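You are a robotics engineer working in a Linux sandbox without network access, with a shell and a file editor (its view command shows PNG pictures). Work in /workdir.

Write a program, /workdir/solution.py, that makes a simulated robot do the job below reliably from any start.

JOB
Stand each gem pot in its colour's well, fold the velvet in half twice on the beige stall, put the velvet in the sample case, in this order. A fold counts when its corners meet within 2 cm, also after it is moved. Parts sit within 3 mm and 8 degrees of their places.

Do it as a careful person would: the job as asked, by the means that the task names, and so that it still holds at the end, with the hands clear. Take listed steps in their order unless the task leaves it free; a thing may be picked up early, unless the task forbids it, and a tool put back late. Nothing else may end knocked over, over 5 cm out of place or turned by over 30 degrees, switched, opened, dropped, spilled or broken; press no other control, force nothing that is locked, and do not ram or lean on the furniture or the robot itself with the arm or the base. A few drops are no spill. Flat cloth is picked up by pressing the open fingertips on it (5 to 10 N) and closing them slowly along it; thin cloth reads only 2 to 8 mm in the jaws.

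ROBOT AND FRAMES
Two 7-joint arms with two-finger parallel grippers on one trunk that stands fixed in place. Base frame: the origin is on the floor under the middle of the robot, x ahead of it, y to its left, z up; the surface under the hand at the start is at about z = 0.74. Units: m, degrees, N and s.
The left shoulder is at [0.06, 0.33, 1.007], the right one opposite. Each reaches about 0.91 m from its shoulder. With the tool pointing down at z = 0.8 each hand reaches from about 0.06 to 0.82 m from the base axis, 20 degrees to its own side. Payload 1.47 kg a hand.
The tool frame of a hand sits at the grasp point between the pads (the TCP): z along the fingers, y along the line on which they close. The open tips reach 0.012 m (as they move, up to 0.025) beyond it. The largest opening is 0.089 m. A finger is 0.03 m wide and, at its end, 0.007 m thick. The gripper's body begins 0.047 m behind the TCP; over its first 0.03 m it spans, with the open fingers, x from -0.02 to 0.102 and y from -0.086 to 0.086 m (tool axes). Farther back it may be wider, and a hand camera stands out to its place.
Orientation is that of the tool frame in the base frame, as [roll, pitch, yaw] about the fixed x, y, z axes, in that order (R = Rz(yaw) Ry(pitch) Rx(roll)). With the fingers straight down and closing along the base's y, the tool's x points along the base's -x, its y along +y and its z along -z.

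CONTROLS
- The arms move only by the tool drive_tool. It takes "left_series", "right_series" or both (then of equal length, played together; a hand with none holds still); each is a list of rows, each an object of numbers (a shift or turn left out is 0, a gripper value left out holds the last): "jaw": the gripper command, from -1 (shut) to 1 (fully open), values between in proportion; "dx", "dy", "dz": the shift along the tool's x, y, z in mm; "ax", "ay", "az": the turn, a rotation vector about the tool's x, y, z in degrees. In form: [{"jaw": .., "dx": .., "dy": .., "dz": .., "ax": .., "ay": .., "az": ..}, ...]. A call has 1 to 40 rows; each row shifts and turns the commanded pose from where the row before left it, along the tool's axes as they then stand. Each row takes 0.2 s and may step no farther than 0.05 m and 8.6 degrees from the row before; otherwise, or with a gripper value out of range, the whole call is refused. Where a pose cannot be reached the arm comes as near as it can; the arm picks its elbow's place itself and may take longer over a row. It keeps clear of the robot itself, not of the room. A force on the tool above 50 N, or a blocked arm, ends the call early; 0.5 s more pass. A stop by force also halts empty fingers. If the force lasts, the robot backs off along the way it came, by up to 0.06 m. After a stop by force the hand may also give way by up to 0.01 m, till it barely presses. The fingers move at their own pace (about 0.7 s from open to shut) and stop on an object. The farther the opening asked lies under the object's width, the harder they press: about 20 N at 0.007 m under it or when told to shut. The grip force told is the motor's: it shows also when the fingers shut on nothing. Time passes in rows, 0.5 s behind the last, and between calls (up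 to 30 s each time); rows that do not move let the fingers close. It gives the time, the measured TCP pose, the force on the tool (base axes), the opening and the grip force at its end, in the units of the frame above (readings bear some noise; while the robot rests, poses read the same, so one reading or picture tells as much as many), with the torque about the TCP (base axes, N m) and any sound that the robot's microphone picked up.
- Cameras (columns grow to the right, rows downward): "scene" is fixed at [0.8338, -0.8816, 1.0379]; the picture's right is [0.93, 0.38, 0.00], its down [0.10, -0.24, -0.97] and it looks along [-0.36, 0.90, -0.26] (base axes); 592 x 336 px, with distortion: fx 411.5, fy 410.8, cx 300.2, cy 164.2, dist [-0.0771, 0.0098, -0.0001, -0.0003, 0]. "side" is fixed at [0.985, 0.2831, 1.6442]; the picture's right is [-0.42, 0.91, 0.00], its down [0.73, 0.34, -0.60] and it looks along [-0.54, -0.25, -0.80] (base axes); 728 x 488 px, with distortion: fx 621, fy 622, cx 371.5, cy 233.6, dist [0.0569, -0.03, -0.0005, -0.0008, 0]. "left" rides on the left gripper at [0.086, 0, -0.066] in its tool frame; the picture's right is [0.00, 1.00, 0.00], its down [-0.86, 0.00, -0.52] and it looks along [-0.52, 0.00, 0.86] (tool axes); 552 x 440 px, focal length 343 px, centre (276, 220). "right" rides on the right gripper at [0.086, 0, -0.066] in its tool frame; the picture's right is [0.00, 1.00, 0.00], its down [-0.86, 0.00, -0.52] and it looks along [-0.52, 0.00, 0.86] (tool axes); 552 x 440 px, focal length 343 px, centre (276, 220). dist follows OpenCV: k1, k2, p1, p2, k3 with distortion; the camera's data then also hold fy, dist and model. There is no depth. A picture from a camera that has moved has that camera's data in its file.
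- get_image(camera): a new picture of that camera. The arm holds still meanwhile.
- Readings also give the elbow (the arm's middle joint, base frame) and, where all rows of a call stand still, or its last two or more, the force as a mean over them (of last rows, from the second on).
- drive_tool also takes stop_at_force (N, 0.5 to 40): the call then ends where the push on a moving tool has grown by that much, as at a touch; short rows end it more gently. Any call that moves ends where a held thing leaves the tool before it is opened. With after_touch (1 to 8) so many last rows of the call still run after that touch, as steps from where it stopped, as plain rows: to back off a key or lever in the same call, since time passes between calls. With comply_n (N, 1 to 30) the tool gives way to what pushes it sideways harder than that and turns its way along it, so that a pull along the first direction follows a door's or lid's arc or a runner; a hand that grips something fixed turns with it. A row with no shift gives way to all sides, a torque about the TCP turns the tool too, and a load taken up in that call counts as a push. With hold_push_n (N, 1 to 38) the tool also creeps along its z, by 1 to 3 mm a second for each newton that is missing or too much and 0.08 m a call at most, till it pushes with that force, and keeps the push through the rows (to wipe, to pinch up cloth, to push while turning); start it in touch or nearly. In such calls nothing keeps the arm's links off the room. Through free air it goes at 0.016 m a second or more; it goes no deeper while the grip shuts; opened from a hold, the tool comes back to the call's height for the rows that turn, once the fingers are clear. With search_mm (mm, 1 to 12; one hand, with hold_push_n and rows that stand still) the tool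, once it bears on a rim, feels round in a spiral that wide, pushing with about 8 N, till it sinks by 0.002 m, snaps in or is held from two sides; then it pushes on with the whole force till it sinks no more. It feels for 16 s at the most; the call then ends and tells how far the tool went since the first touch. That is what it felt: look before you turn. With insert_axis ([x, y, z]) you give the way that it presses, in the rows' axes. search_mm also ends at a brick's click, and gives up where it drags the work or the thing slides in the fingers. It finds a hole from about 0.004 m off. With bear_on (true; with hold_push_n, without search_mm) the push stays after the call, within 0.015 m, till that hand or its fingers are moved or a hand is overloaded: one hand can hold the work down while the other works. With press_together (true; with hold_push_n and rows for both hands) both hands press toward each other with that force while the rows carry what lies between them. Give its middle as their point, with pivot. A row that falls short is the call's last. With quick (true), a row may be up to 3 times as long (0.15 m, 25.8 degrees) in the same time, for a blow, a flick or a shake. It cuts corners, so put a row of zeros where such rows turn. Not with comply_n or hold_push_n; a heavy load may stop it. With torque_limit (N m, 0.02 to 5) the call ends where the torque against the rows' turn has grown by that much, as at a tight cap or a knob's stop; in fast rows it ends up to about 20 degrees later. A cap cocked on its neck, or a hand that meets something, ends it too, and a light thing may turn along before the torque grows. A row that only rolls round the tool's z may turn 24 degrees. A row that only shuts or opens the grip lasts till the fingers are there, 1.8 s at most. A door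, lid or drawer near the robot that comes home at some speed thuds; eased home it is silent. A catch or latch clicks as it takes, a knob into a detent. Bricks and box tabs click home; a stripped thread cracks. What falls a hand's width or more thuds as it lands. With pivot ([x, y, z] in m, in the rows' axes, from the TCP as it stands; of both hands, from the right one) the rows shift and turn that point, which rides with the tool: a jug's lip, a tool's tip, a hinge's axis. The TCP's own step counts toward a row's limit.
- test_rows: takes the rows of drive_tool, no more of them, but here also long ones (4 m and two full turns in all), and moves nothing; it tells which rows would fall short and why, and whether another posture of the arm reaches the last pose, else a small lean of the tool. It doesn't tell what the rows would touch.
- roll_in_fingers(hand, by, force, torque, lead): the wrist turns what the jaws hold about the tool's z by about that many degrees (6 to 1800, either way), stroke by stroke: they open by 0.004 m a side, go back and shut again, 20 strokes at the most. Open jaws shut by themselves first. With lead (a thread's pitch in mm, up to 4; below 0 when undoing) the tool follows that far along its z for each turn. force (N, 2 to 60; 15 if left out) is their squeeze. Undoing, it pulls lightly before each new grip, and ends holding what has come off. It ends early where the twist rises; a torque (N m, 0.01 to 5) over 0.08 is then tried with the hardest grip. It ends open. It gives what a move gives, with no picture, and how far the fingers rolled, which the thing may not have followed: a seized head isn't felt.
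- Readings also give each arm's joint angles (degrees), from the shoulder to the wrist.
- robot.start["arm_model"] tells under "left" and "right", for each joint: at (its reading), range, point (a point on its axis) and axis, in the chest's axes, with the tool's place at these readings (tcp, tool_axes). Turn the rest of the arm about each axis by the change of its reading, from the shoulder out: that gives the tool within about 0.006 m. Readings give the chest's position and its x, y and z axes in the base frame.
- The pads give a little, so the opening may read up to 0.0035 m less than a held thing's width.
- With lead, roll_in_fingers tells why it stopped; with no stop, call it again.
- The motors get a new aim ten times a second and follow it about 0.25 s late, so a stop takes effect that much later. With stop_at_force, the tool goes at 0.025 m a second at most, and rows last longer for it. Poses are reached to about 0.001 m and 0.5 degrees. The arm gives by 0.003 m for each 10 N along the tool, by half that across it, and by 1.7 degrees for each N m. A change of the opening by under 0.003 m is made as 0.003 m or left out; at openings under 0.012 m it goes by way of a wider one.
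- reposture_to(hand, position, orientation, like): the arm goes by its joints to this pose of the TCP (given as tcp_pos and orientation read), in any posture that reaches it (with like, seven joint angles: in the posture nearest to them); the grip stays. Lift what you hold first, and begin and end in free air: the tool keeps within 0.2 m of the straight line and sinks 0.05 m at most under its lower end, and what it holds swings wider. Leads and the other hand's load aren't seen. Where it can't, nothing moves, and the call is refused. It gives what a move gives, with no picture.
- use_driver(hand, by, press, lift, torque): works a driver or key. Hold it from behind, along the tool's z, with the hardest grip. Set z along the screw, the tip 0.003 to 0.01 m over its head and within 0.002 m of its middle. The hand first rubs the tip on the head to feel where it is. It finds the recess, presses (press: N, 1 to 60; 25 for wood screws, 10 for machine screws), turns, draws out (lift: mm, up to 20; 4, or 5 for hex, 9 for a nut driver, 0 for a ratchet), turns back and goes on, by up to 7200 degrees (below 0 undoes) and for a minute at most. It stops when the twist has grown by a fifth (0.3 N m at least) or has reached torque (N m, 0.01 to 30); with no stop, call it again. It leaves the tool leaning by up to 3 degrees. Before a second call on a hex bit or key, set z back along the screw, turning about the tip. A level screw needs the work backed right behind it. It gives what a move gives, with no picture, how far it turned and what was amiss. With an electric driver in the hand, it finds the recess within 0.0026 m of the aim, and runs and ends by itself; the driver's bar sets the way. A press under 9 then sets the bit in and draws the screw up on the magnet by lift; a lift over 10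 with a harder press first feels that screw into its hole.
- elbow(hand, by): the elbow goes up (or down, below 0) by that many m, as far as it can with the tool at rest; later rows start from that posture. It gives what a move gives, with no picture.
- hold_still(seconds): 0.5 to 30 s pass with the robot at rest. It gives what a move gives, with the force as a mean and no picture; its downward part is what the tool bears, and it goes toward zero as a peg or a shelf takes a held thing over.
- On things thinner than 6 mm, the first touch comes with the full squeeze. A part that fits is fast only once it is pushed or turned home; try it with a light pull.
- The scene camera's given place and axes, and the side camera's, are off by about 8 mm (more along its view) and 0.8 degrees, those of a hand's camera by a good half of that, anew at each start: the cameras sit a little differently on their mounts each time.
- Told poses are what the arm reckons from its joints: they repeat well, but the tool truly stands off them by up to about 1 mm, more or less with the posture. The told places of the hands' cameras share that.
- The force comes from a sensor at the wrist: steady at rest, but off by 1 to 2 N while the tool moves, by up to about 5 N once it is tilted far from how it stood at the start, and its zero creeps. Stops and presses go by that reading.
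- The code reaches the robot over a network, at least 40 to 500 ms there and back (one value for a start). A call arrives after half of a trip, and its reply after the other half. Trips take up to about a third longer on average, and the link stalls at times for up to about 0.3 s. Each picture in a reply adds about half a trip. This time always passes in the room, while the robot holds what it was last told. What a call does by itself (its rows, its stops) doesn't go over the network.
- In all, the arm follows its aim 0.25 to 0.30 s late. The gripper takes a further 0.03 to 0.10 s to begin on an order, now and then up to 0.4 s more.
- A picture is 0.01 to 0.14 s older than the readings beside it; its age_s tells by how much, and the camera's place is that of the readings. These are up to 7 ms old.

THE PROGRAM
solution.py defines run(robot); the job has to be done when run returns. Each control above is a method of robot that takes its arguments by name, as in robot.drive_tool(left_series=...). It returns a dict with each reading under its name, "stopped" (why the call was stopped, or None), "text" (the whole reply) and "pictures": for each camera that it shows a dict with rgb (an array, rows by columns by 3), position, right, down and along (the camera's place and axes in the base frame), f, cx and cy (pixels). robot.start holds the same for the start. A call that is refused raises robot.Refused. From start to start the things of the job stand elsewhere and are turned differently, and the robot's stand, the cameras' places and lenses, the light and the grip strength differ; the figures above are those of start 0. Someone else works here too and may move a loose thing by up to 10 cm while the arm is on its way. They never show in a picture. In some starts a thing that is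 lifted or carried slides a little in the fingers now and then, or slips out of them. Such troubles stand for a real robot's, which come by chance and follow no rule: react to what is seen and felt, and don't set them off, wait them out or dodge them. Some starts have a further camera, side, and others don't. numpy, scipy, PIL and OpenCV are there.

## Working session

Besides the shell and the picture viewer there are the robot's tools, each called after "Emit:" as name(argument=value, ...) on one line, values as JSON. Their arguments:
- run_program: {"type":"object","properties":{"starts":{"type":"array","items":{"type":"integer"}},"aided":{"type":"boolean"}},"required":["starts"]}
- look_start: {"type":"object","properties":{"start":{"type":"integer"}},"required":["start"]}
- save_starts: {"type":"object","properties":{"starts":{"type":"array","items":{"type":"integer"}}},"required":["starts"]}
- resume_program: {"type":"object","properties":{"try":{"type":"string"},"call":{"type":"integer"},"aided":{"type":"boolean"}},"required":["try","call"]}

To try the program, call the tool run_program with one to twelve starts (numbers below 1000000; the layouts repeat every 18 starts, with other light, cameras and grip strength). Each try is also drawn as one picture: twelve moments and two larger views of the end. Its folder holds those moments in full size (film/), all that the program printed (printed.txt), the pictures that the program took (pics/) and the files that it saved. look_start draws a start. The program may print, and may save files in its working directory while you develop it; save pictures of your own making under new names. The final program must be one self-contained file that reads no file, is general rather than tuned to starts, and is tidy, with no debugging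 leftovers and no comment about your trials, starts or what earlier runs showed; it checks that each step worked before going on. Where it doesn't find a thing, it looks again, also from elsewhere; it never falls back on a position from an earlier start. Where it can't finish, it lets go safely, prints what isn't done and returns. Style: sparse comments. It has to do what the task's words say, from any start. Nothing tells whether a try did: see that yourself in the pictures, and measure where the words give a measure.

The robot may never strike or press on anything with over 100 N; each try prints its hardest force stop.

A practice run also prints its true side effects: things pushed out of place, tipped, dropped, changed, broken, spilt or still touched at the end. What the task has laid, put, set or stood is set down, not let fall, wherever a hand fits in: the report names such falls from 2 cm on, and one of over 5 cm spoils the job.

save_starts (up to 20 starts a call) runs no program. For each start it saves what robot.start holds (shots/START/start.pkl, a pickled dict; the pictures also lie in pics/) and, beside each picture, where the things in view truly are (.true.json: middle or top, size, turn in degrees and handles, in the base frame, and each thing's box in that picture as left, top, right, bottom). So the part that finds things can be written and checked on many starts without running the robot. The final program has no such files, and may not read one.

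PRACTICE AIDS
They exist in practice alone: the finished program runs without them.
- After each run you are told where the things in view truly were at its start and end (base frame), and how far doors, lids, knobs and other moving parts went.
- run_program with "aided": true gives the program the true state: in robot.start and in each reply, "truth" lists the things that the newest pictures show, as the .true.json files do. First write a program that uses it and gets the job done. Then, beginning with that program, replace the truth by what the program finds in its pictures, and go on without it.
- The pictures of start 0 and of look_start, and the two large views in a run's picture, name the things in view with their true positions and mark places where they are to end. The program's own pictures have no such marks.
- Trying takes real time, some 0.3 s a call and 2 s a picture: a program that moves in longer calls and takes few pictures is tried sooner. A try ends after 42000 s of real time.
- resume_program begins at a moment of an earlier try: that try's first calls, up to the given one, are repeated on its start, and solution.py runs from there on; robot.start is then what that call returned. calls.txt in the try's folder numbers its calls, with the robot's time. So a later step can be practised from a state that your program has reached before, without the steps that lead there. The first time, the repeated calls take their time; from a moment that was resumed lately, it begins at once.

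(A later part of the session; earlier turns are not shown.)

Emit:
run_program(starts=[7,25,43,61,79,97], aided=true)

```text
start 7: the program ran to its end; ended at 99 s after 54 calls; force stops 0; side effects: none; picture: runs/025_start7/film.png
truly, at the start (base frame, m): red gem pot middle [0.553, -0.074, 0.757], turned -138.0 degrees; yellow gem pot middle [0.466, -0.109, 0.757], turned 13.0 degrees; green gem pot middle [0.491, -0.2, 0.757], turned -8.0 degrees; blue gem pot middle [0.371, -0.101, 0.757], turned 75.0 degrees; black gem pot middle [0.612, -0.198, 0.757], turned -77.0 degrees; velvet middle [0.481, 0.211, 0.74], its own corners [[0.383, 0.426, 0.741], [0.272, 0.122, 0.741], [0.573, 0.006, 0.741], [0.684, 0.309, 0.741]], 100% lying open; beige stall top [0.585, -0.04, 0.74], turned -90.0 degrees; sample case top [0.48, -0.355, 0.746], turned -90.0 degrees; sample case middle [0.448, -0.355, 0.755], turned -90.0 degrees
truly, at the end (base frame, m): red gem pot middle [0.553, -0.074, 0.757], turned -138.0 degrees; yellow gem pot middle [0.466, -0.109, 0.757], turned 13.0 degrees; green gem pot middle [0.491, -0.2, 0.757], turned -8.0 degrees; blue gem pot middle [0.371, -0.101, 0.757], turned 75.0 degrees; black gem pot middle [0.612, -0.198, 0.757], turned -77.0 degrees; velvet middle [0.438, 0.155, 0.755], its own corners [[0.507, 0.214, 0.741], [0.413, 0.081, 0.741], [0.416, 0.081, 0.742], [0.493, 0.124, 0.74]], 21% lying open; beige stall top [0.585, -0.04, 0.74], turned -90.0 degrees; sample case top [0.48, -0.355, 0.746], turned -90.0 degrees; sample case middle [0.448, -0.355, 0.755], turned -90.0 degrees; bracelet roll middle [0.87, -0.04, 0.776], turned -91.0 degrees; bracelet roll middle [0.87, 0.35, 0.776], turned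 -89.0 degrees
{'way': -1, 'lean': 45, 'n2': 0.03, 'w2': 0.04}
  widths [1.9, 1.9] | hang o[-5,-7] l[-8,-8]   astray right [412, 96, 770] [10, -7, 9] 1.9
 | laid o[-2,-3] l[-9,-7]   astray left [546, 358, 818] [33, -23, -43] 0.3
   astray right [379, 119, 818] [41, -30, -39] 1.9
 | free o[-2,-3] l[-10,-7] top 28
 | ironing o[-3,-3] l[-10,-7] | free o[-4,-3] l[-9,-7] top 16
   astray left [486, 222, 885] [8, 8, 0] 7.4
   astray right [634, 118, 885] [-10, -11, 1] 9.6
  whole True [317, 156, 328, 157] mid err [-1, 0] half 52
   astray left [535, 197, 780] [-31, 24, 86] 7.5
   astray right [625, 137, 780] [-2, -27, 92] 9.9
   astray left [535, 197, 780] [-11, 8, 29] 2.3
   astray right [625, 137, 780] [-3, -20, 62] 6.7
   astray left [535, 197, 780] [-4, 5, 14] 1.5
   astray right [625, 137, 780] [-3, -17, 52] 5.5
   astray left [535, 197, 767] [-4, 4, 20] 1.0
   astray right [625, 137, 767] [-5, -15, 54] 4.5
   astray right [619, 125, 774] [-1, -1, -7] 0.5
  widths [1.9, 0.0]   astray left [358, 174, 931] [177, 26, -106] 58.5
   astray right [358, 66, 931] [261, 60, -117] 56.5
 | hang o[-1,-1] l[-26,1]   astray left [547, 174, 771] [-20, 0, 16] 3.0
   astray right [547, 66, 771] [-22, -1, 20] 3.7
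 | laid s[-50,44,41,-36] t[89,-44,-43,-1] SP 163   astray left [587, 174, 819] [-50, 0, -38] 1.7
   astray right [587, 66, 819] [-63, -2, -30] 3.2
 | free s[-50,44,41,-36] t[89,-44,-44,-1] SP 163 top 49

start 25: the program ran to its end; ended at 114 s after 57 calls; force stops 0; side effects: none; picture: runs/025_start25/film.png
truly, at the start (base frame, m): red gem pot middle [0.553, -0.074, 0.757], turned -138.0 degrees; yellow gem pot middle [0.466, -0.109, 0.757], turned 13.0 degrees; green gem pot middle [0.491, -0.2, 0.757], turned -8.0 degrees; blue gem pot middle [0.371, -0.101, 0.757], turned 75.0 degrees; black gem pot middle [0.612, -0.199, 0.757], turned -77.0 degrees; velvet middle [0.481, 0.211, 0.74], its own corners [[0.383, 0.426, 0.741], [0.272, 0.122, 0.741], [0.573, 0.005, 0.741], [0.684, 0.309, 0.741]], 100% lying open; beige stall top [0.585, -0.04, 0.74], turned -90.0 degrees; sample case top [0.48, -0.355, 0.746], turned -90.0 degrees; sample case middle [0.448, -0.355, 0.755], turned -90.0 degrees
truly, at the end (base frame, m): red gem pot middle [0.553, -0.074, 0.757], turned -138.0 degrees; yellow gem pot middle [0.466, -0.109, 0.757], turned 13.0 degrees; green gem pot middle [0.491, -0.2, 0.757], turned -8.0 degrees; blue gem pot middle [0.371, -0.101, 0.757], turned 75.0 degrees; black gem pot middle [0.612, -0.199, 0.757], turned -77.0 degrees; velvet middle [0.443, 0.149, 0.751], its own corners [[0.495, 0.217, 0.741], [0.387, 0.089, 0.741], [0.389, 0.021, 0.741], [0.483, 0.106, 0.741]], 32% lying open; beige stall top [0.585, -0.04, 0.74], turned -90.0 degrees; sample case top [0.48, -0.355, 0.746], turned -90.0 degrees; sample case middle [0.448, -0.355, 0.755], turned -90.0 degrees; bracelet roll middle [0.87, -0.04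, 0.776], turned -91.0 degrees; bracelet roll middle [0.87, 0.35, 0.776], turned -89.0 degrees
{'way': -1, 'lean': 30, 'n2': 0.03, 'w2': 0.04}
   astray right [427, 76, 774] [-2, -1, -6] 0.2
  widths [2.0, 2.0] | hang o[-3,-5] l[-8,-9] | laid o[0,-2] l[-9,-9] | free o[0,-2] l[-9,-9] top 16
 | ironing o[-1,-1] l[-8,-8] | free o[-1,-1] l[-8,-8] top 16
   astray left [486, 222, 885] [8, 9, -1] 7.6
   astray right [634, 118, 885] [-11, -13, -1] 10.7
  whole True [320, 155, 328, 148] mid err [-3, 1] half 53
   astray left [531, 199, 780] [-25, 21, 80] 6.3
   astray right [622, 138, 780] [0, -25, 87] 9.7
   astray left [531, 199, 780] [-8, 7, 26] 2.0
   astray right [622, 138, 780] [-2, -19, 57] 6.5
   astray left [531, 199, 780] [-4, 4, 13] 1.0
   astray right [622, 138, 780] [-3, -16, 48] 5.4
   astray left [531, 199, 767] [-2, 2, 14] 0.6
   astray right [622, 138, 767] [-4, -12, 38] 3.7
   astray right [616, 129, 775] [-1, -2, -7] 0.4
  widths [4.5, 2.0]   astray left [358, 175, 931] [172, 25, -124] 58.4
   astray right [358, 65, 931] [259, 63, -134] 56.6
 | hang o[0,-1] l[-22,0]   astray left [547, 175, 771] [-19, 0, 16] 3.0
   astray right [547, 65, 771] [-24, -1, 20] 3.4
 | laid o[12,-5] l[-111,-66]   astray left [587, 175, 819] [-50, 0, -38] 1.3
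   astray right [587, 65, 819] [-63, -2, -28] 3.5
 | free o[12,-4] l[-111,-67] top 40

start 43: the program ran to its end; ended at 95 s after 54 calls; force stops 0; side effects: none; picture: runs/025_start43/film.png
truly, at the start (base frame, m): red gem pot middle [0.553, -0.074, 0.757], turned -138.0 degrees; yellow gem pot middle [0.466, -0.109, 0.757], turned 13.0 degrees; green gem pot middle [0.491, -0.2, 0.757], turned -8.0 degrees; blue gem pot middle [0.371, -0.101, 0.757], turned 75.0 degrees; black gem pot middle [0.612, -0.199, 0.757], turned -77.0 degrees; velvet middle [0.481, 0.211, 0.74], its own corners [[0.383, 0.426, 0.741], [0.272, 0.122, 0.741], [0.573, 0.005, 0.741], [0.684, 0.309, 0.741]], 100% lying open; beige stall top [0.585, -0.04, 0.74], turned -90.0 degrees; sample case top [0.48, -0.355, 0.746], turned -90.0 degrees; sample case middle [0.448, -0.355, 0.755], turned -90.0 degrees
truly, at the end (base frame, m): red gem pot middle [0.553, -0.074, 0.757], turned -138.0 degrees; yellow gem pot middle [0.466, -0.109, 0.757], turned 13.0 degrees; green gem pot middle [0.491, -0.2, 0.757], turned -8.0 degrees; blue gem pot middle [0.371, -0.101, 0.757], turned 75.0 degrees; black gem pot middle [0.612, -0.199, 0.757], turned -77.0 degrees; velvet middle [0.463, 0.116, 0.744], its own corners [[0.394, 0.19, 0.741], [0.393, 0.205, 0.742], [0.385, 0.206, 0.741], [0.39, 0.179, 0.741]], 28% lying open; beige stall top [0.585, -0.04, 0.74], turned -90.0 degrees; sample case top [0.48, -0.355, 0.746], turned -90.0 degrees; sample case middle [0.448, -0.355, 0.755], turned -90.0 degrees; bracelet roll middle [0.87, -0.04, 0.776], turned -91.0 degrees; bracelet roll middle [0.87, 0.35, 0.776], turned -89.0 degrees
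{'way': 1, 'lean': 30, 'n2': 0.022, 'w2': 0.05}
   astray right [428, 75, 773] [-2, -1, -6] 0.4
  widths [2.0, 2.0] | hang o[1,0] l[-9,-8] | laid o[-5,-6] l[-10,-6]   astray left [656, 268, 822] [-6, 2, -5] 0.5
 | free o[-5,-6] l[-10,-6] top 15
 | ironing o[-5,-6] l[-10,-6] | free o[-5,-6] l[-10,-6] top 13
  whole True [328, 147, 328, 156] mid err [1, 1] half 60
   astray right [558, 160, 774] [-3, -1, -7] 0.8
  widths [2.5, 2.8]   astray left [358, 182, 931] [82, 16, 2] 73.3
   astray right [358, 58, 931] [197, 98, -8] 73.5
 | hang s[2,-9,1,4] t[32,-16,-15,-1] SP 54   astray left [547, 182, 771] [-9, -1, 8] 1.6
   astray right [547, 58, 771] [-20, 1, 17] 3.0
 | laid s[-4,-2,6,0] t[-5,10,11,-16] SP 28   astray left [587, 182, 819] [-45, 1, -42] 1.0
   astray right [587, 58, 819] [-60, 0, -32] 3.0
 | free s[-3,-2,6,1] t[-5,11,11,-16] SP 27 top 43

start 61: the program ran to its end; ended at 111 s after 53 calls; force stops 0; side effects: none; picture: runs/025_start61/film.png
truly, at the start (base frame, m): red gem pot middle [0.553, -0.074, 0.757], turned -138.0 degrees; yellow gem pot middle [0.466, -0.109, 0.757], turned 13.0 degrees; green gem pot middle [0.491, -0.2, 0.757], turned -8.0 degrees; blue gem pot middle [0.371, -0.101, 0.757], turned 75.0 degrees; black gem pot middle [0.612, -0.199, 0.757], turned -77.0 degrees; velvet middle [0.481, 0.211, 0.74], its own corners [[0.383, 0.426, 0.741], [0.272, 0.122, 0.741], [0.573, 0.005, 0.741], [0.684, 0.309, 0.741]], 100% lying open; beige stall top [0.585, -0.04, 0.74], turned -90.0 degrees; sample case top [0.48, -0.355, 0.746], turned -90.0 degrees; sample case middle [0.448, -0.355, 0.755], turned -90.0 degrees
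truly, at the end (base frame, m): red gem pot middle [0.553, -0.074, 0.757], turned -138.0 degrees; yellow gem pot middle [0.466, -0.109, 0.757], turned 13.0 degrees; green gem pot middle [0.491, -0.2, 0.757], turned -8.0 degrees; blue gem pot middle [0.371, -0.101, 0.757], turned 75.0 degrees; black gem pot middle [0.612, -0.199, 0.757], turned -77.0 degrees; velvet middle [0.458, 0.11, 0.744], its own corners [[0.388, 0.181, 0.741], [0.381, 0.193, 0.742], [0.368, 0.193, 0.741], [0.381, 0.167, 0.741]], 29% lying open; beige stall top [0.585, -0.04, 0.74], turned -90.0 degrees; sample case top [0.48, -0.355, 0.746], turned -90.0 degrees; sample case middle [0.448, -0.355, 0.755], turned -90.0 degrees; bracelet roll middle [0.87, -0.04, 0.776], turned -91.0 degrees; bracelet roll middle [0.87, 0.35, 0.776], turned -89.0 degrees
{'way': 1, 'lean': 30, 'n2': 0.03, 'w2': 0.05}
  widths [2.0, 2.0] | hang o[-1,1] l[-10,-7] | laid o[-5,-5] l[-9,-7]   astray left [657, 268, 822] [-8, 2, -7] 0.2
 | free o[-5,-6] l[-9,-6] top 14
 | ironing o[-5,-5] l[-9,-7] | free o[-5,-6] l[-9,-6] top 12
  whole True [330, 149, 324, 154] mid err [2, 1] half 54
   astray right [547, 164, 775] [-2, -2, -6] 0.4
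  widths [2.0, 2.7] | hang s[4,-10,2,4] t[-4,8,10,-13] SP 36   astray left [547, 177, 771] [-19, 0, 16] 3.2
   astray right [547, 63, 771] [-23, -1, 19] 3.1
 | laid s[-8,-1,11,-2] t[-2,9,10,-16] SP 29   astray left [587, 177, 819] [-50, 1, -37] 1.3
   astray right [587, 63, 819] [-61, -2, -31] 3.2
 | free s[-9,-1,11,-2] t[-3,10,10,-16] SP 29 top 43

start 79: the program ran to its end; ended at 101 s after 55 calls; force stops 0; side effects: none; picture: runs/025_start79/film.png
truly, at the start (base frame, m): red gem pot middle [0.553, -0.074, 0.757], turned -138.0 degrees; yellow gem pot middle [0.466, -0.109, 0.757], turned 13.0 degrees; green gem pot middle [0.491, -0.2, 0.757], turned -8.0 degrees; blue gem pot middle [0.371, -0.101, 0.757], turned 75.0 degrees; black gem pot middle [0.612, -0.199, 0.757], turned -77.0 degrees; velvet middle [0.481, 0.211, 0.74], its own corners [[0.383, 0.426, 0.741], [0.272, 0.122, 0.741], [0.573, 0.005, 0.741], [0.684, 0.309, 0.741]], 100% lying open; beige stall top [0.585, -0.04, 0.74], turned -90.0 degrees; sample case top [0.48, -0.355, 0.746], turned -90.0 degrees; sample case middle [0.448, -0.355, 0.755], turned -90.0 degrees
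truly, at the end (base frame, m): red gem pot middle [0.553, -0.074, 0.757], turned -138.0 degrees; yellow gem pot middle [0.466, -0.109, 0.757], turned 13.0 degrees; green gem pot middle [0.491, -0.2, 0.757], turned -8.0 degrees; blue gem pot middle [0.371, -0.101, 0.757], turned 75.0 degrees; black gem pot middle [0.612, -0.199, 0.757], turned -77.0 degrees; velvet middle [0.459, 0.118, 0.744], its own corners [[0.385, 0.191, 0.741], [0.387, 0.202, 0.741], [0.377, 0.201, 0.741], [0.383, 0.18, 0.742]], 28% lying open; beige stall top [0.585, -0.04, 0.74], turned -90.0 degrees; sample case top [0.48, -0.355, 0.746], turned -90.0 degrees; sample case middle [0.448, -0.355, 0.755], turned -90.0 degrees; bracelet roll middle [0.87, -0.04, 0.776], turned -91.0 degrees; bracelet roll middle [0.87, 0.35, 0.776], turned -89.0 degrees
{'way': 1, 'lean': 45, 'n2': 0.022, 'w2': 0.05}
   astray left [531, 347, 774] [-3, 0, -6] 0.6
   astray right [426, 77, 773] [-1, -2, -6] 0.5
  widths [2.0, 2.0] | hang o[0,-1] l[-10,-5] | laid o[-7,-8] l[-9,-5]   astray left [657, 268, 822] [-7, 2, -6] 0.4
 | free o[-7,-8] l[-9,-5] top 15
 | ironing o[-7,-6] l[-9,-4] | free o[-7,-6] l[-9,-4] top 14
  whole True [323, 151, 328, 154] mid err [0, 5] half 59
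   astray right [558, 161, 775] [-1, -1, -8] 0.8
  widths [2.3, 4.9]   astray left [358, 181, 931] [85, 19, 2] 72.3
   astray right [358, 59, 931] [199, 99, -14] 72.2
 | hang s[1,-10,6,5] t[31,-19,-17,4] SP 57   astray left [547, 181, 771] [-10, 0, 7] 1.6
   astray right [547, 59, 771] [-21, 0, 16] 3.1
 | laid s[-2,-4,6,1] t[-2,8,8,-14] SP 23   astray left [587, 181, 819] [-46, 1, -42] 0.6
   astray right [587, 59, 819] [-61, -1, -32] 2.9
 | free s[-2,-4,6,0] t[-3,9,8,-14] SP 22 top 40

start 97: the program ran to its end; ended at 105 s after 55 calls; force stops 0; side effects: none; picture: runs/025_start97/film.png
truly, at the start (base frame, m): red gem pot middle [0.553, -0.074, 0.757], turned -138.0 degrees; yellow gem pot middle [0.466, -0.109, 0.757], turned 13.0 degrees; green gem pot middle [0.491, -0.2, 0.757], turned -8.0 degrees; blue gem pot middle [0.371, -0.101, 0.757], turned 75.0 degrees; black gem pot middle [0.612, -0.199, 0.757], turned -77.0 degrees; velvet middle [0.481, 0.211, 0.74], its own corners [[0.383, 0.426, 0.741], [0.272, 0.122, 0.741], [0.573, 0.005, 0.741], [0.684, 0.309, 0.741]], 100% lying open; beige stall top [0.585, -0.04, 0.74], turned -90.0 degrees; sample case top [0.48, -0.355, 0.746], turned -90.0 degrees; sample case middle [0.448, -0.355, 0.755], turned -90.0 degrees
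truly, at the end (base frame, m): red gem pot middle [0.553, -0.074, 0.757], turned -138.0 degrees; yellow gem pot middle [0.466, -0.109, 0.757], turned 13.0 degrees; green gem pot middle [0.491, -0.2, 0.757], turned -8.0 degrees; blue gem pot middle [0.371, -0.101, 0.757], turned 75.0 degrees; black gem pot middle [0.612, -0.199, 0.757], turned -77.0 degrees; velvet middle [0.46, 0.171, 0.754], its own corners [[0.488, 0.23, 0.741], [0.38, 0.112, 0.741], [0.376, 0.106, 0.743], [0.496, 0.183, 0.741]], 26% lying open; beige stall top [0.585, -0.04, 0.74], turned -90.0 degrees; sample case top [0.48, -0.355, 0.746], turned -90.0 degrees; sample case middle [0.448, -0.355, 0.755], turned -90.0 degrees; bracelet roll middle [0.87, -0.04, 0.776], turned -91.0 degrees; bracelet roll middle [0.87, 0.35, 0.776], turned -89.0 degrees
{'way': -1, 'lean': 30, 'n2': 0.022, 'w2': 0.05}
   astray left [529, 347, 774] [-3, 0, -6] 0.5
  widths [2.0, 2.0] | hang o[-5,-5] l[-8,-7] | laid o[-1,-1] l[-8,-8] | free o[-1,-1] l[-8,-8] top 16
 | ironing o[-2,0] l[-8,-6] | free o[-3,0] l[-8,-6] top 16
   astray left [486, 222, 885] [8, 9, 0] 7.4
   astray right [634, 118, 885] [-11, -13, -1] 10.0
  whole True [321, 158, 327, 152] mid err [0, -1] half 57
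   astray left [524, 203, 779] [-10, 9, 55] 3.3
   astray right [621, 136, 779] [-1, -22, 80] 7.8
   astray left [524, 203, 779] [-3, 3, 19] 1.0
   astray right [621, 136, 779] [-3, -16, 53] 5.3
   astray left [524, 203, 779] [-2, 1, 9] 0.7
   astray right [621, 136, 779] [-3, -12, 39] 3.9
   astray left [524, 203, 766] [-1, 1, 12] 0.4
   astray right [621, 136, 766] [-4, -9, 35] 2.7
   astray right [617, 129, 774] [-1, -1, -7] 0.4
  widths [2.3, 0.0]   astray left [358, 179, 931] [166, 25, -105] 58.4
   astray right [358, 61, 931] [258, 68, -126] 57.1
 | hang o[-1,-1] l[-17,2]   astray left [547, 179, 771] [-10, 0, 7] 1.5
   astray right [547, 61, 771] [-22, -1, 16] 3.1
 | laid s[-53,56,59,-61] t[71,-46,-50,24] SP 165   astray left [587, 179, 819] [-44, 0, -41] 0.9
   astray right [587, 61, 819] [-61, 0, -32] 3.2
 | free s[-53,56,58,-61] t[72,-46,-51,24] SP 165 top 46
```

```bash
cd /workdir && ls && ls src dev && cat dev/b.sh && cat src/a_head.py src/b_rig.py
```

```text
__pycache__
dev
pics
runs
shots
solution.py
src
start0
dev:
b.sh
cl.py
dbg.py
e1.py
e10.py
e11.py
e12.py
e13.py
e14.py
e15.py
e16.py
e17.py
e2.py
e3.py
e4.py
e5.py
e6.py
e7.py
e8.py
e9.py
hand.png
lib0.py
lib1.py
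m.png
mont.py
mounts.pkl
off.py
r1.py
r_pots.py
side.png
t.py
t_cal.py
t_case.py
t_col.py
t_find.py
t_lid.py
t_vel.py
v.sh

src:
a_head.py
b_rig.py
c_view.py
d_find.py
e_pots.py
f_velvet.py
#!/bin/bash
# usage: b.sh [extra files]   (debug build)
cd /workdir; cat src/*.py dev/dbg.py "$@" > solution.py; python3 -m py_compile solution.py
"""Stands the gem pots in their wells, folds the velvet twice and lays it in the sample case."""
import itertools

import cv2
import numpy as np
from scipy import ndimage
from scipy.optimize import least_squares, linear_sum_assignment
from scipy.spatial.transform import Rotation as Rot

HANDS = ('left', 'right')
SIDE = {'left': 1, 'right': -1}
TABLE = 0.74
OPEN = 0.089
UP = np.array([0., 0., 1.])
CAM_AT = np.array([0.086, 0., -0.066])
CAM_AXES = Rot.from_matrix([[0, -0.854, -0.52], [1, 0, 0], [0, -0.52, 0.854]])


class Trouble(Exception):
    pass


# ---------------------------------------------------------------- geometry

def unit(v):
    v = np.asarray(v, float)
    return v / np.linalg.norm(v)


def at(p, z=0.):
    return np.array([p[0], p[1], z], float)


def heading(v):
    return float(np.degrees(np.arctan2(v[1], v[0])))


def toward(angle):
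    return np.array([np.cos(np.radians(angle)), np.sin(np.radians(angle)), 0.])


def wrap(angle, period=360):
    return (angle + period / 2) % period - period / 2


def gap(p, q):
    return float(np.hypot(p[0] - q[0], p[1] - q[1]))


def spin(angle):
    return Rot.from_euler('z', angle, degrees=True)


def pointing(yaw, lean=0., way=None):
    """Tool pointing down with its camera side toward yaw; the fingertips lean toward way."""
    axis = toward((yaw if way is None else way) - 90)
    return Rot.from_rotvec(lean * axis, degrees=True) * spin(yaw) * Rot.from_euler('x', 180, degrees=True)


def tip_length(width):
    """How far the fingertips stand beyond the TCP; they swing on 55 mm links."""
    return np.sqrt(0.055 ** 2 - (width / 2 - 0.0085) ** 2) - 0.0292


def by_tips(p, R, width=0.):
    return np.asarray(p) - R.apply([0, 0, tip_length(width)])


# ---------------------------------------------------------------- moving

class Arm:
    """Kinematics of one arm, for choosing poses and postures that it can take."""

    def __init__(self, model, chest):
        self.zero, self.limits = np.radians(model['at']), np.radians(model['range'])
        self.points, self.tcp = np.array(model['point']) + chest, np.array(model['tcp']) + chest
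        self.axes = np.array([unit(a) for a in model['axis']])
        self.tool = np.array(model['tool_axes']).T
        self.shoulder = self.points[0]

    def forward(self, q):
        R, t, points, axes = np.eye(3), np.zeros(3), [], []
        turns = Rot.from_rotvec(self.axes * (q - self.zero)[:, None]).as_matrix()
        for point, axis, turn in zip(self.points, self.axes, turns):
            points.append(R @ point + t)
            axes.append(R @ axis)
            t, R = t + R @ (point - turn @ point), R @ turn
        return R @ self.tcp + t, R @ self.tool, np.array(points), np.array(axes)

    def solve(self, p, R):
        """Joint angles for a pose, with the elbow up as far as may be; None if out of reach."""
        R = R.as_matrix()
        wrist = p - 0.25 * R[:, 2] - self.shoulder
        if np.linalg.norm(wrist) > 0.72:
            return None
        for swivel in (0, 0.6, -0.6):
            q = np.array([self.axes[0][2] * np.arctan2(wrist[1], wrist[0]) - swivel, 0.2, swivel, 2, 0, 0.9, 0])
            _, now, _, axes = self.forward(q)
            q[6] = np.arctan2(np.cross(now[:, 0], R[:, 0]) @ axes[6], now[:, 0] @ R[:, 0])
            for step in range(50):
                tcp, now, points, axes = self.forward(q)
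                miss = np.r_[p - tcp, 0.3 * Rot.from_matrix(R @ now.T).as_rotvec()]
                if np.linalg.norm(miss) < 2e-4:
                    return np.degrees(q)
                keep = 0.1 * (step < 25)
                J = np.vstack([np.cross(axes, tcp - points).T, 0.3 * axes.T, keep * np.eye(7)[2]])
                d = np.linalg.solve(J.T @ J + 1e-4 * np.eye(7), J.T @ np.r_[miss, keep * (swivel - q[2])])
                q = np.clip(q + d * 0.4 / max(np.abs(d).max(), 0.4), self.limits[:, 0] + 0.05, self.limits[:, 1] - 0.05)
        return None


class Rig:
    """The robot, moved by poses in the base frame."""

    HIGH = TABLE + 0.13

    def __init__(self, robot):
        self.robot, self.state = robot, robot.start
        if 'left_tcp_pos' not in self.state: self.state = robot.hold_still(seconds=0.5)  #D
        chest = np.array(self.state['chest position'])
        self.arms = {h: Arm(robot.start['arm_model'][h], chest) for h in HANDS}
        self.aim = {h: self.pose(h) for h in HANDS}
        self.mounts = {h: np.zeros(6) for h in HANDS}

    def pose(self, hand):
        return (np.array(self.state[hand + '_tcp_pos']),
                Rot.from_euler('xyz', self.state[hand + '_orientation'], degrees=True))

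    def width(self, hand):
        return max(self.state[hand + '_width'], 0.)

    def reaches(self, hand, p, R):
        return self.arms[hand].solve(p, R) is not None

    @staticmethod
    def row(shift=(0, 0, 0), turn=(0, 0, 0), width=None):
        row = dict(zip(('dx', 'dy', 'dz', 'ax', 'ay', 'az'), map(float, [*np.multiply(shift, 1000), *turn])))
        if width is not None:
            row['jaw'] = float(np.clip(2 * width / OPEN - 1, -1, 1))
        return row

    def drive(self, rows, **options):
        """Plays the rows and tells why they were stopped, if they were."""
        self.state = self.robot.drive_tool(**{h + '_series': r for h, r in rows.items()}, **options)
        for hand in rows:
            p, R = self.aim[hand]
            for r in rows[hand]:
                p = p + R.apply([r['dx'], r['dy'], r['dz']]) / 1000
                R = R * Rot.from_rotvec([r['ax'], r['ay'], r['az']], degrees=True)
            q, S = self.pose(hand)
            astray = np.linalg.norm(p - q) > 0.006 or (R.inv() * S).magnitude() > 0.04
            self.aim[hand] = (q, S) if astray or self.state['stopped'] or 'hold_push_n' in options else (p, R)
            if astray and not options: print('   astray', hand, mm(p), mm(q - p), round(np.degrees((R.inv() * S).magnitude()), 1))  #D
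        if self.state['stopped'] and 'stop_at_force' not in options: print('   STOP', self.state['time'], self.state['stopped'][:110])  #D
        return self.state['stopped']

    def follow(self, stations, step=0.04, turn=8., **options):
        """Straight from station to station; each maps hands to (place, attitude[, opening])."""
        last = dict(self.aim)
        rows = {h: [] for h in stations[0]}
        for station in stations:
            moves = {h: (s[0] - last[h][0], (last[h][1].inv() * s[1]).as_rotvec(degrees=True)) for h, s in station.items()}
            n = int(max(max(np.linalg.norm(d) / step, np.linalg.norm(a) / turn) for d, a in moves.values())) + 1
            for h, (d, a) in moves.items():
                for k in range(n):
                    R = last[h][1] * Rot.from_rotvec(a * k / n, degrees=True)
                    rows[h].append(self.row(R.inv().apply(d / n), a / n, *station[h][2:]))
                last[h] = station[h][:2]
        for k in range(0, max(map(len, rows.values())), 40):
            if self.drive({h: r[k:k + 40] for h, r in rows.items()}, **options):
                break
        return self.state['stopped']

    def move(self, hand, *stations, **options):
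        return self.follow([{hand: s} for s in stations], **options)

    def grip(self, hands, width, rows=2):
        return self.drive({h: [self.row(width=width)] * rows for h in hands})

    def trim(self, poses, within=0.0006):
        """Takes out what the arms are left off by after a move."""
        for _ in range(2):
            if all(gap(self.pose(h)[0], p) < within for h, (p, _) in poses.items()):
                break
            self.aim.update({h: (self.pose(h)[0], self.aim[h][1]) for h in poses})
            self.follow([poses])
        self.aim.update({h: (self.pose(h)[0], self.aim[h][1]) for h in poses})

    def rise(self, hand, z=HIGH):
        p, R = self.aim[hand]
        if p[2] < z - 0.002:
            self.move(hand, (at(p, z), R))

    def travel(self, hand, p, R, width=OPEN):
        """Takes an empty hand to a pose by way of free air, into a good posture."""
        over = at(p, max(p[2], self.HIGH))
        joints = self.arms[hand].solve(over, R)
        if joints is None:
            return False
        self.rise(hand)
        try:
            self.state = self.robot.reposture_to(hand=hand, position=over.tolist(), like=joints.tolist(),
                                                 orientation=R.as_euler('xyz', degrees=True).tolist())
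        except self.robot.Refused as why:  #D
            print('   refused', hand, mm(over), str(why)[:150]); return False  #D
        except self.robot.Refused:
            return False
        arrived = np.linalg.norm(self.pose(hand)[0] - over) < 0.006
        if not arrived: print('   travel short', hand, mm(over), self.state['stopped'])  #D
        self.aim[hand] = (over, R) if arrived else self.pose(hand)
        if arrived and (p[2] < self.HIGH or abs(self.width(hand) - width) > 0.004):
            return not self.move(hand, (p, R, width), (p, R, width))
        return arrived

    def park(self, hand):
        p = np.array([0.36, SIDE[hand] * 0.55, TABLE + 0.25])
        if gap(self.aim[hand][0], p) > 0.02:
            self.travel(hand, p, pointing(SIDE[hand] * 60))

    def picture(self, camera):
        picture = self.robot.get_image(camera=camera)['pictures'][camera]
        if camera in HANDS:
            return View(picture, camera, self.width(camera), self.mounts[camera])
        return View(picture)

    def look(self, hand, target, yaw, lean, distance):
        """A picture with the target in its middle, from this side or the nearest that can be reached."""
        for turn, tilt in ((0, 0), (0, -12), (0, 12), (30, 0), (-30, 0), (60, 0), (-60, 0), (-yaw, 45 - lean)):
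            R = pointing(yaw + turn, lean + tilt)
            p = at(target, TABLE) - distance * (R * CAM_AXES).apply(UP) - R.apply(CAM_AT)
            if self.travel(hand, p, R):
                return [self.picture(hand)]
        return []
```

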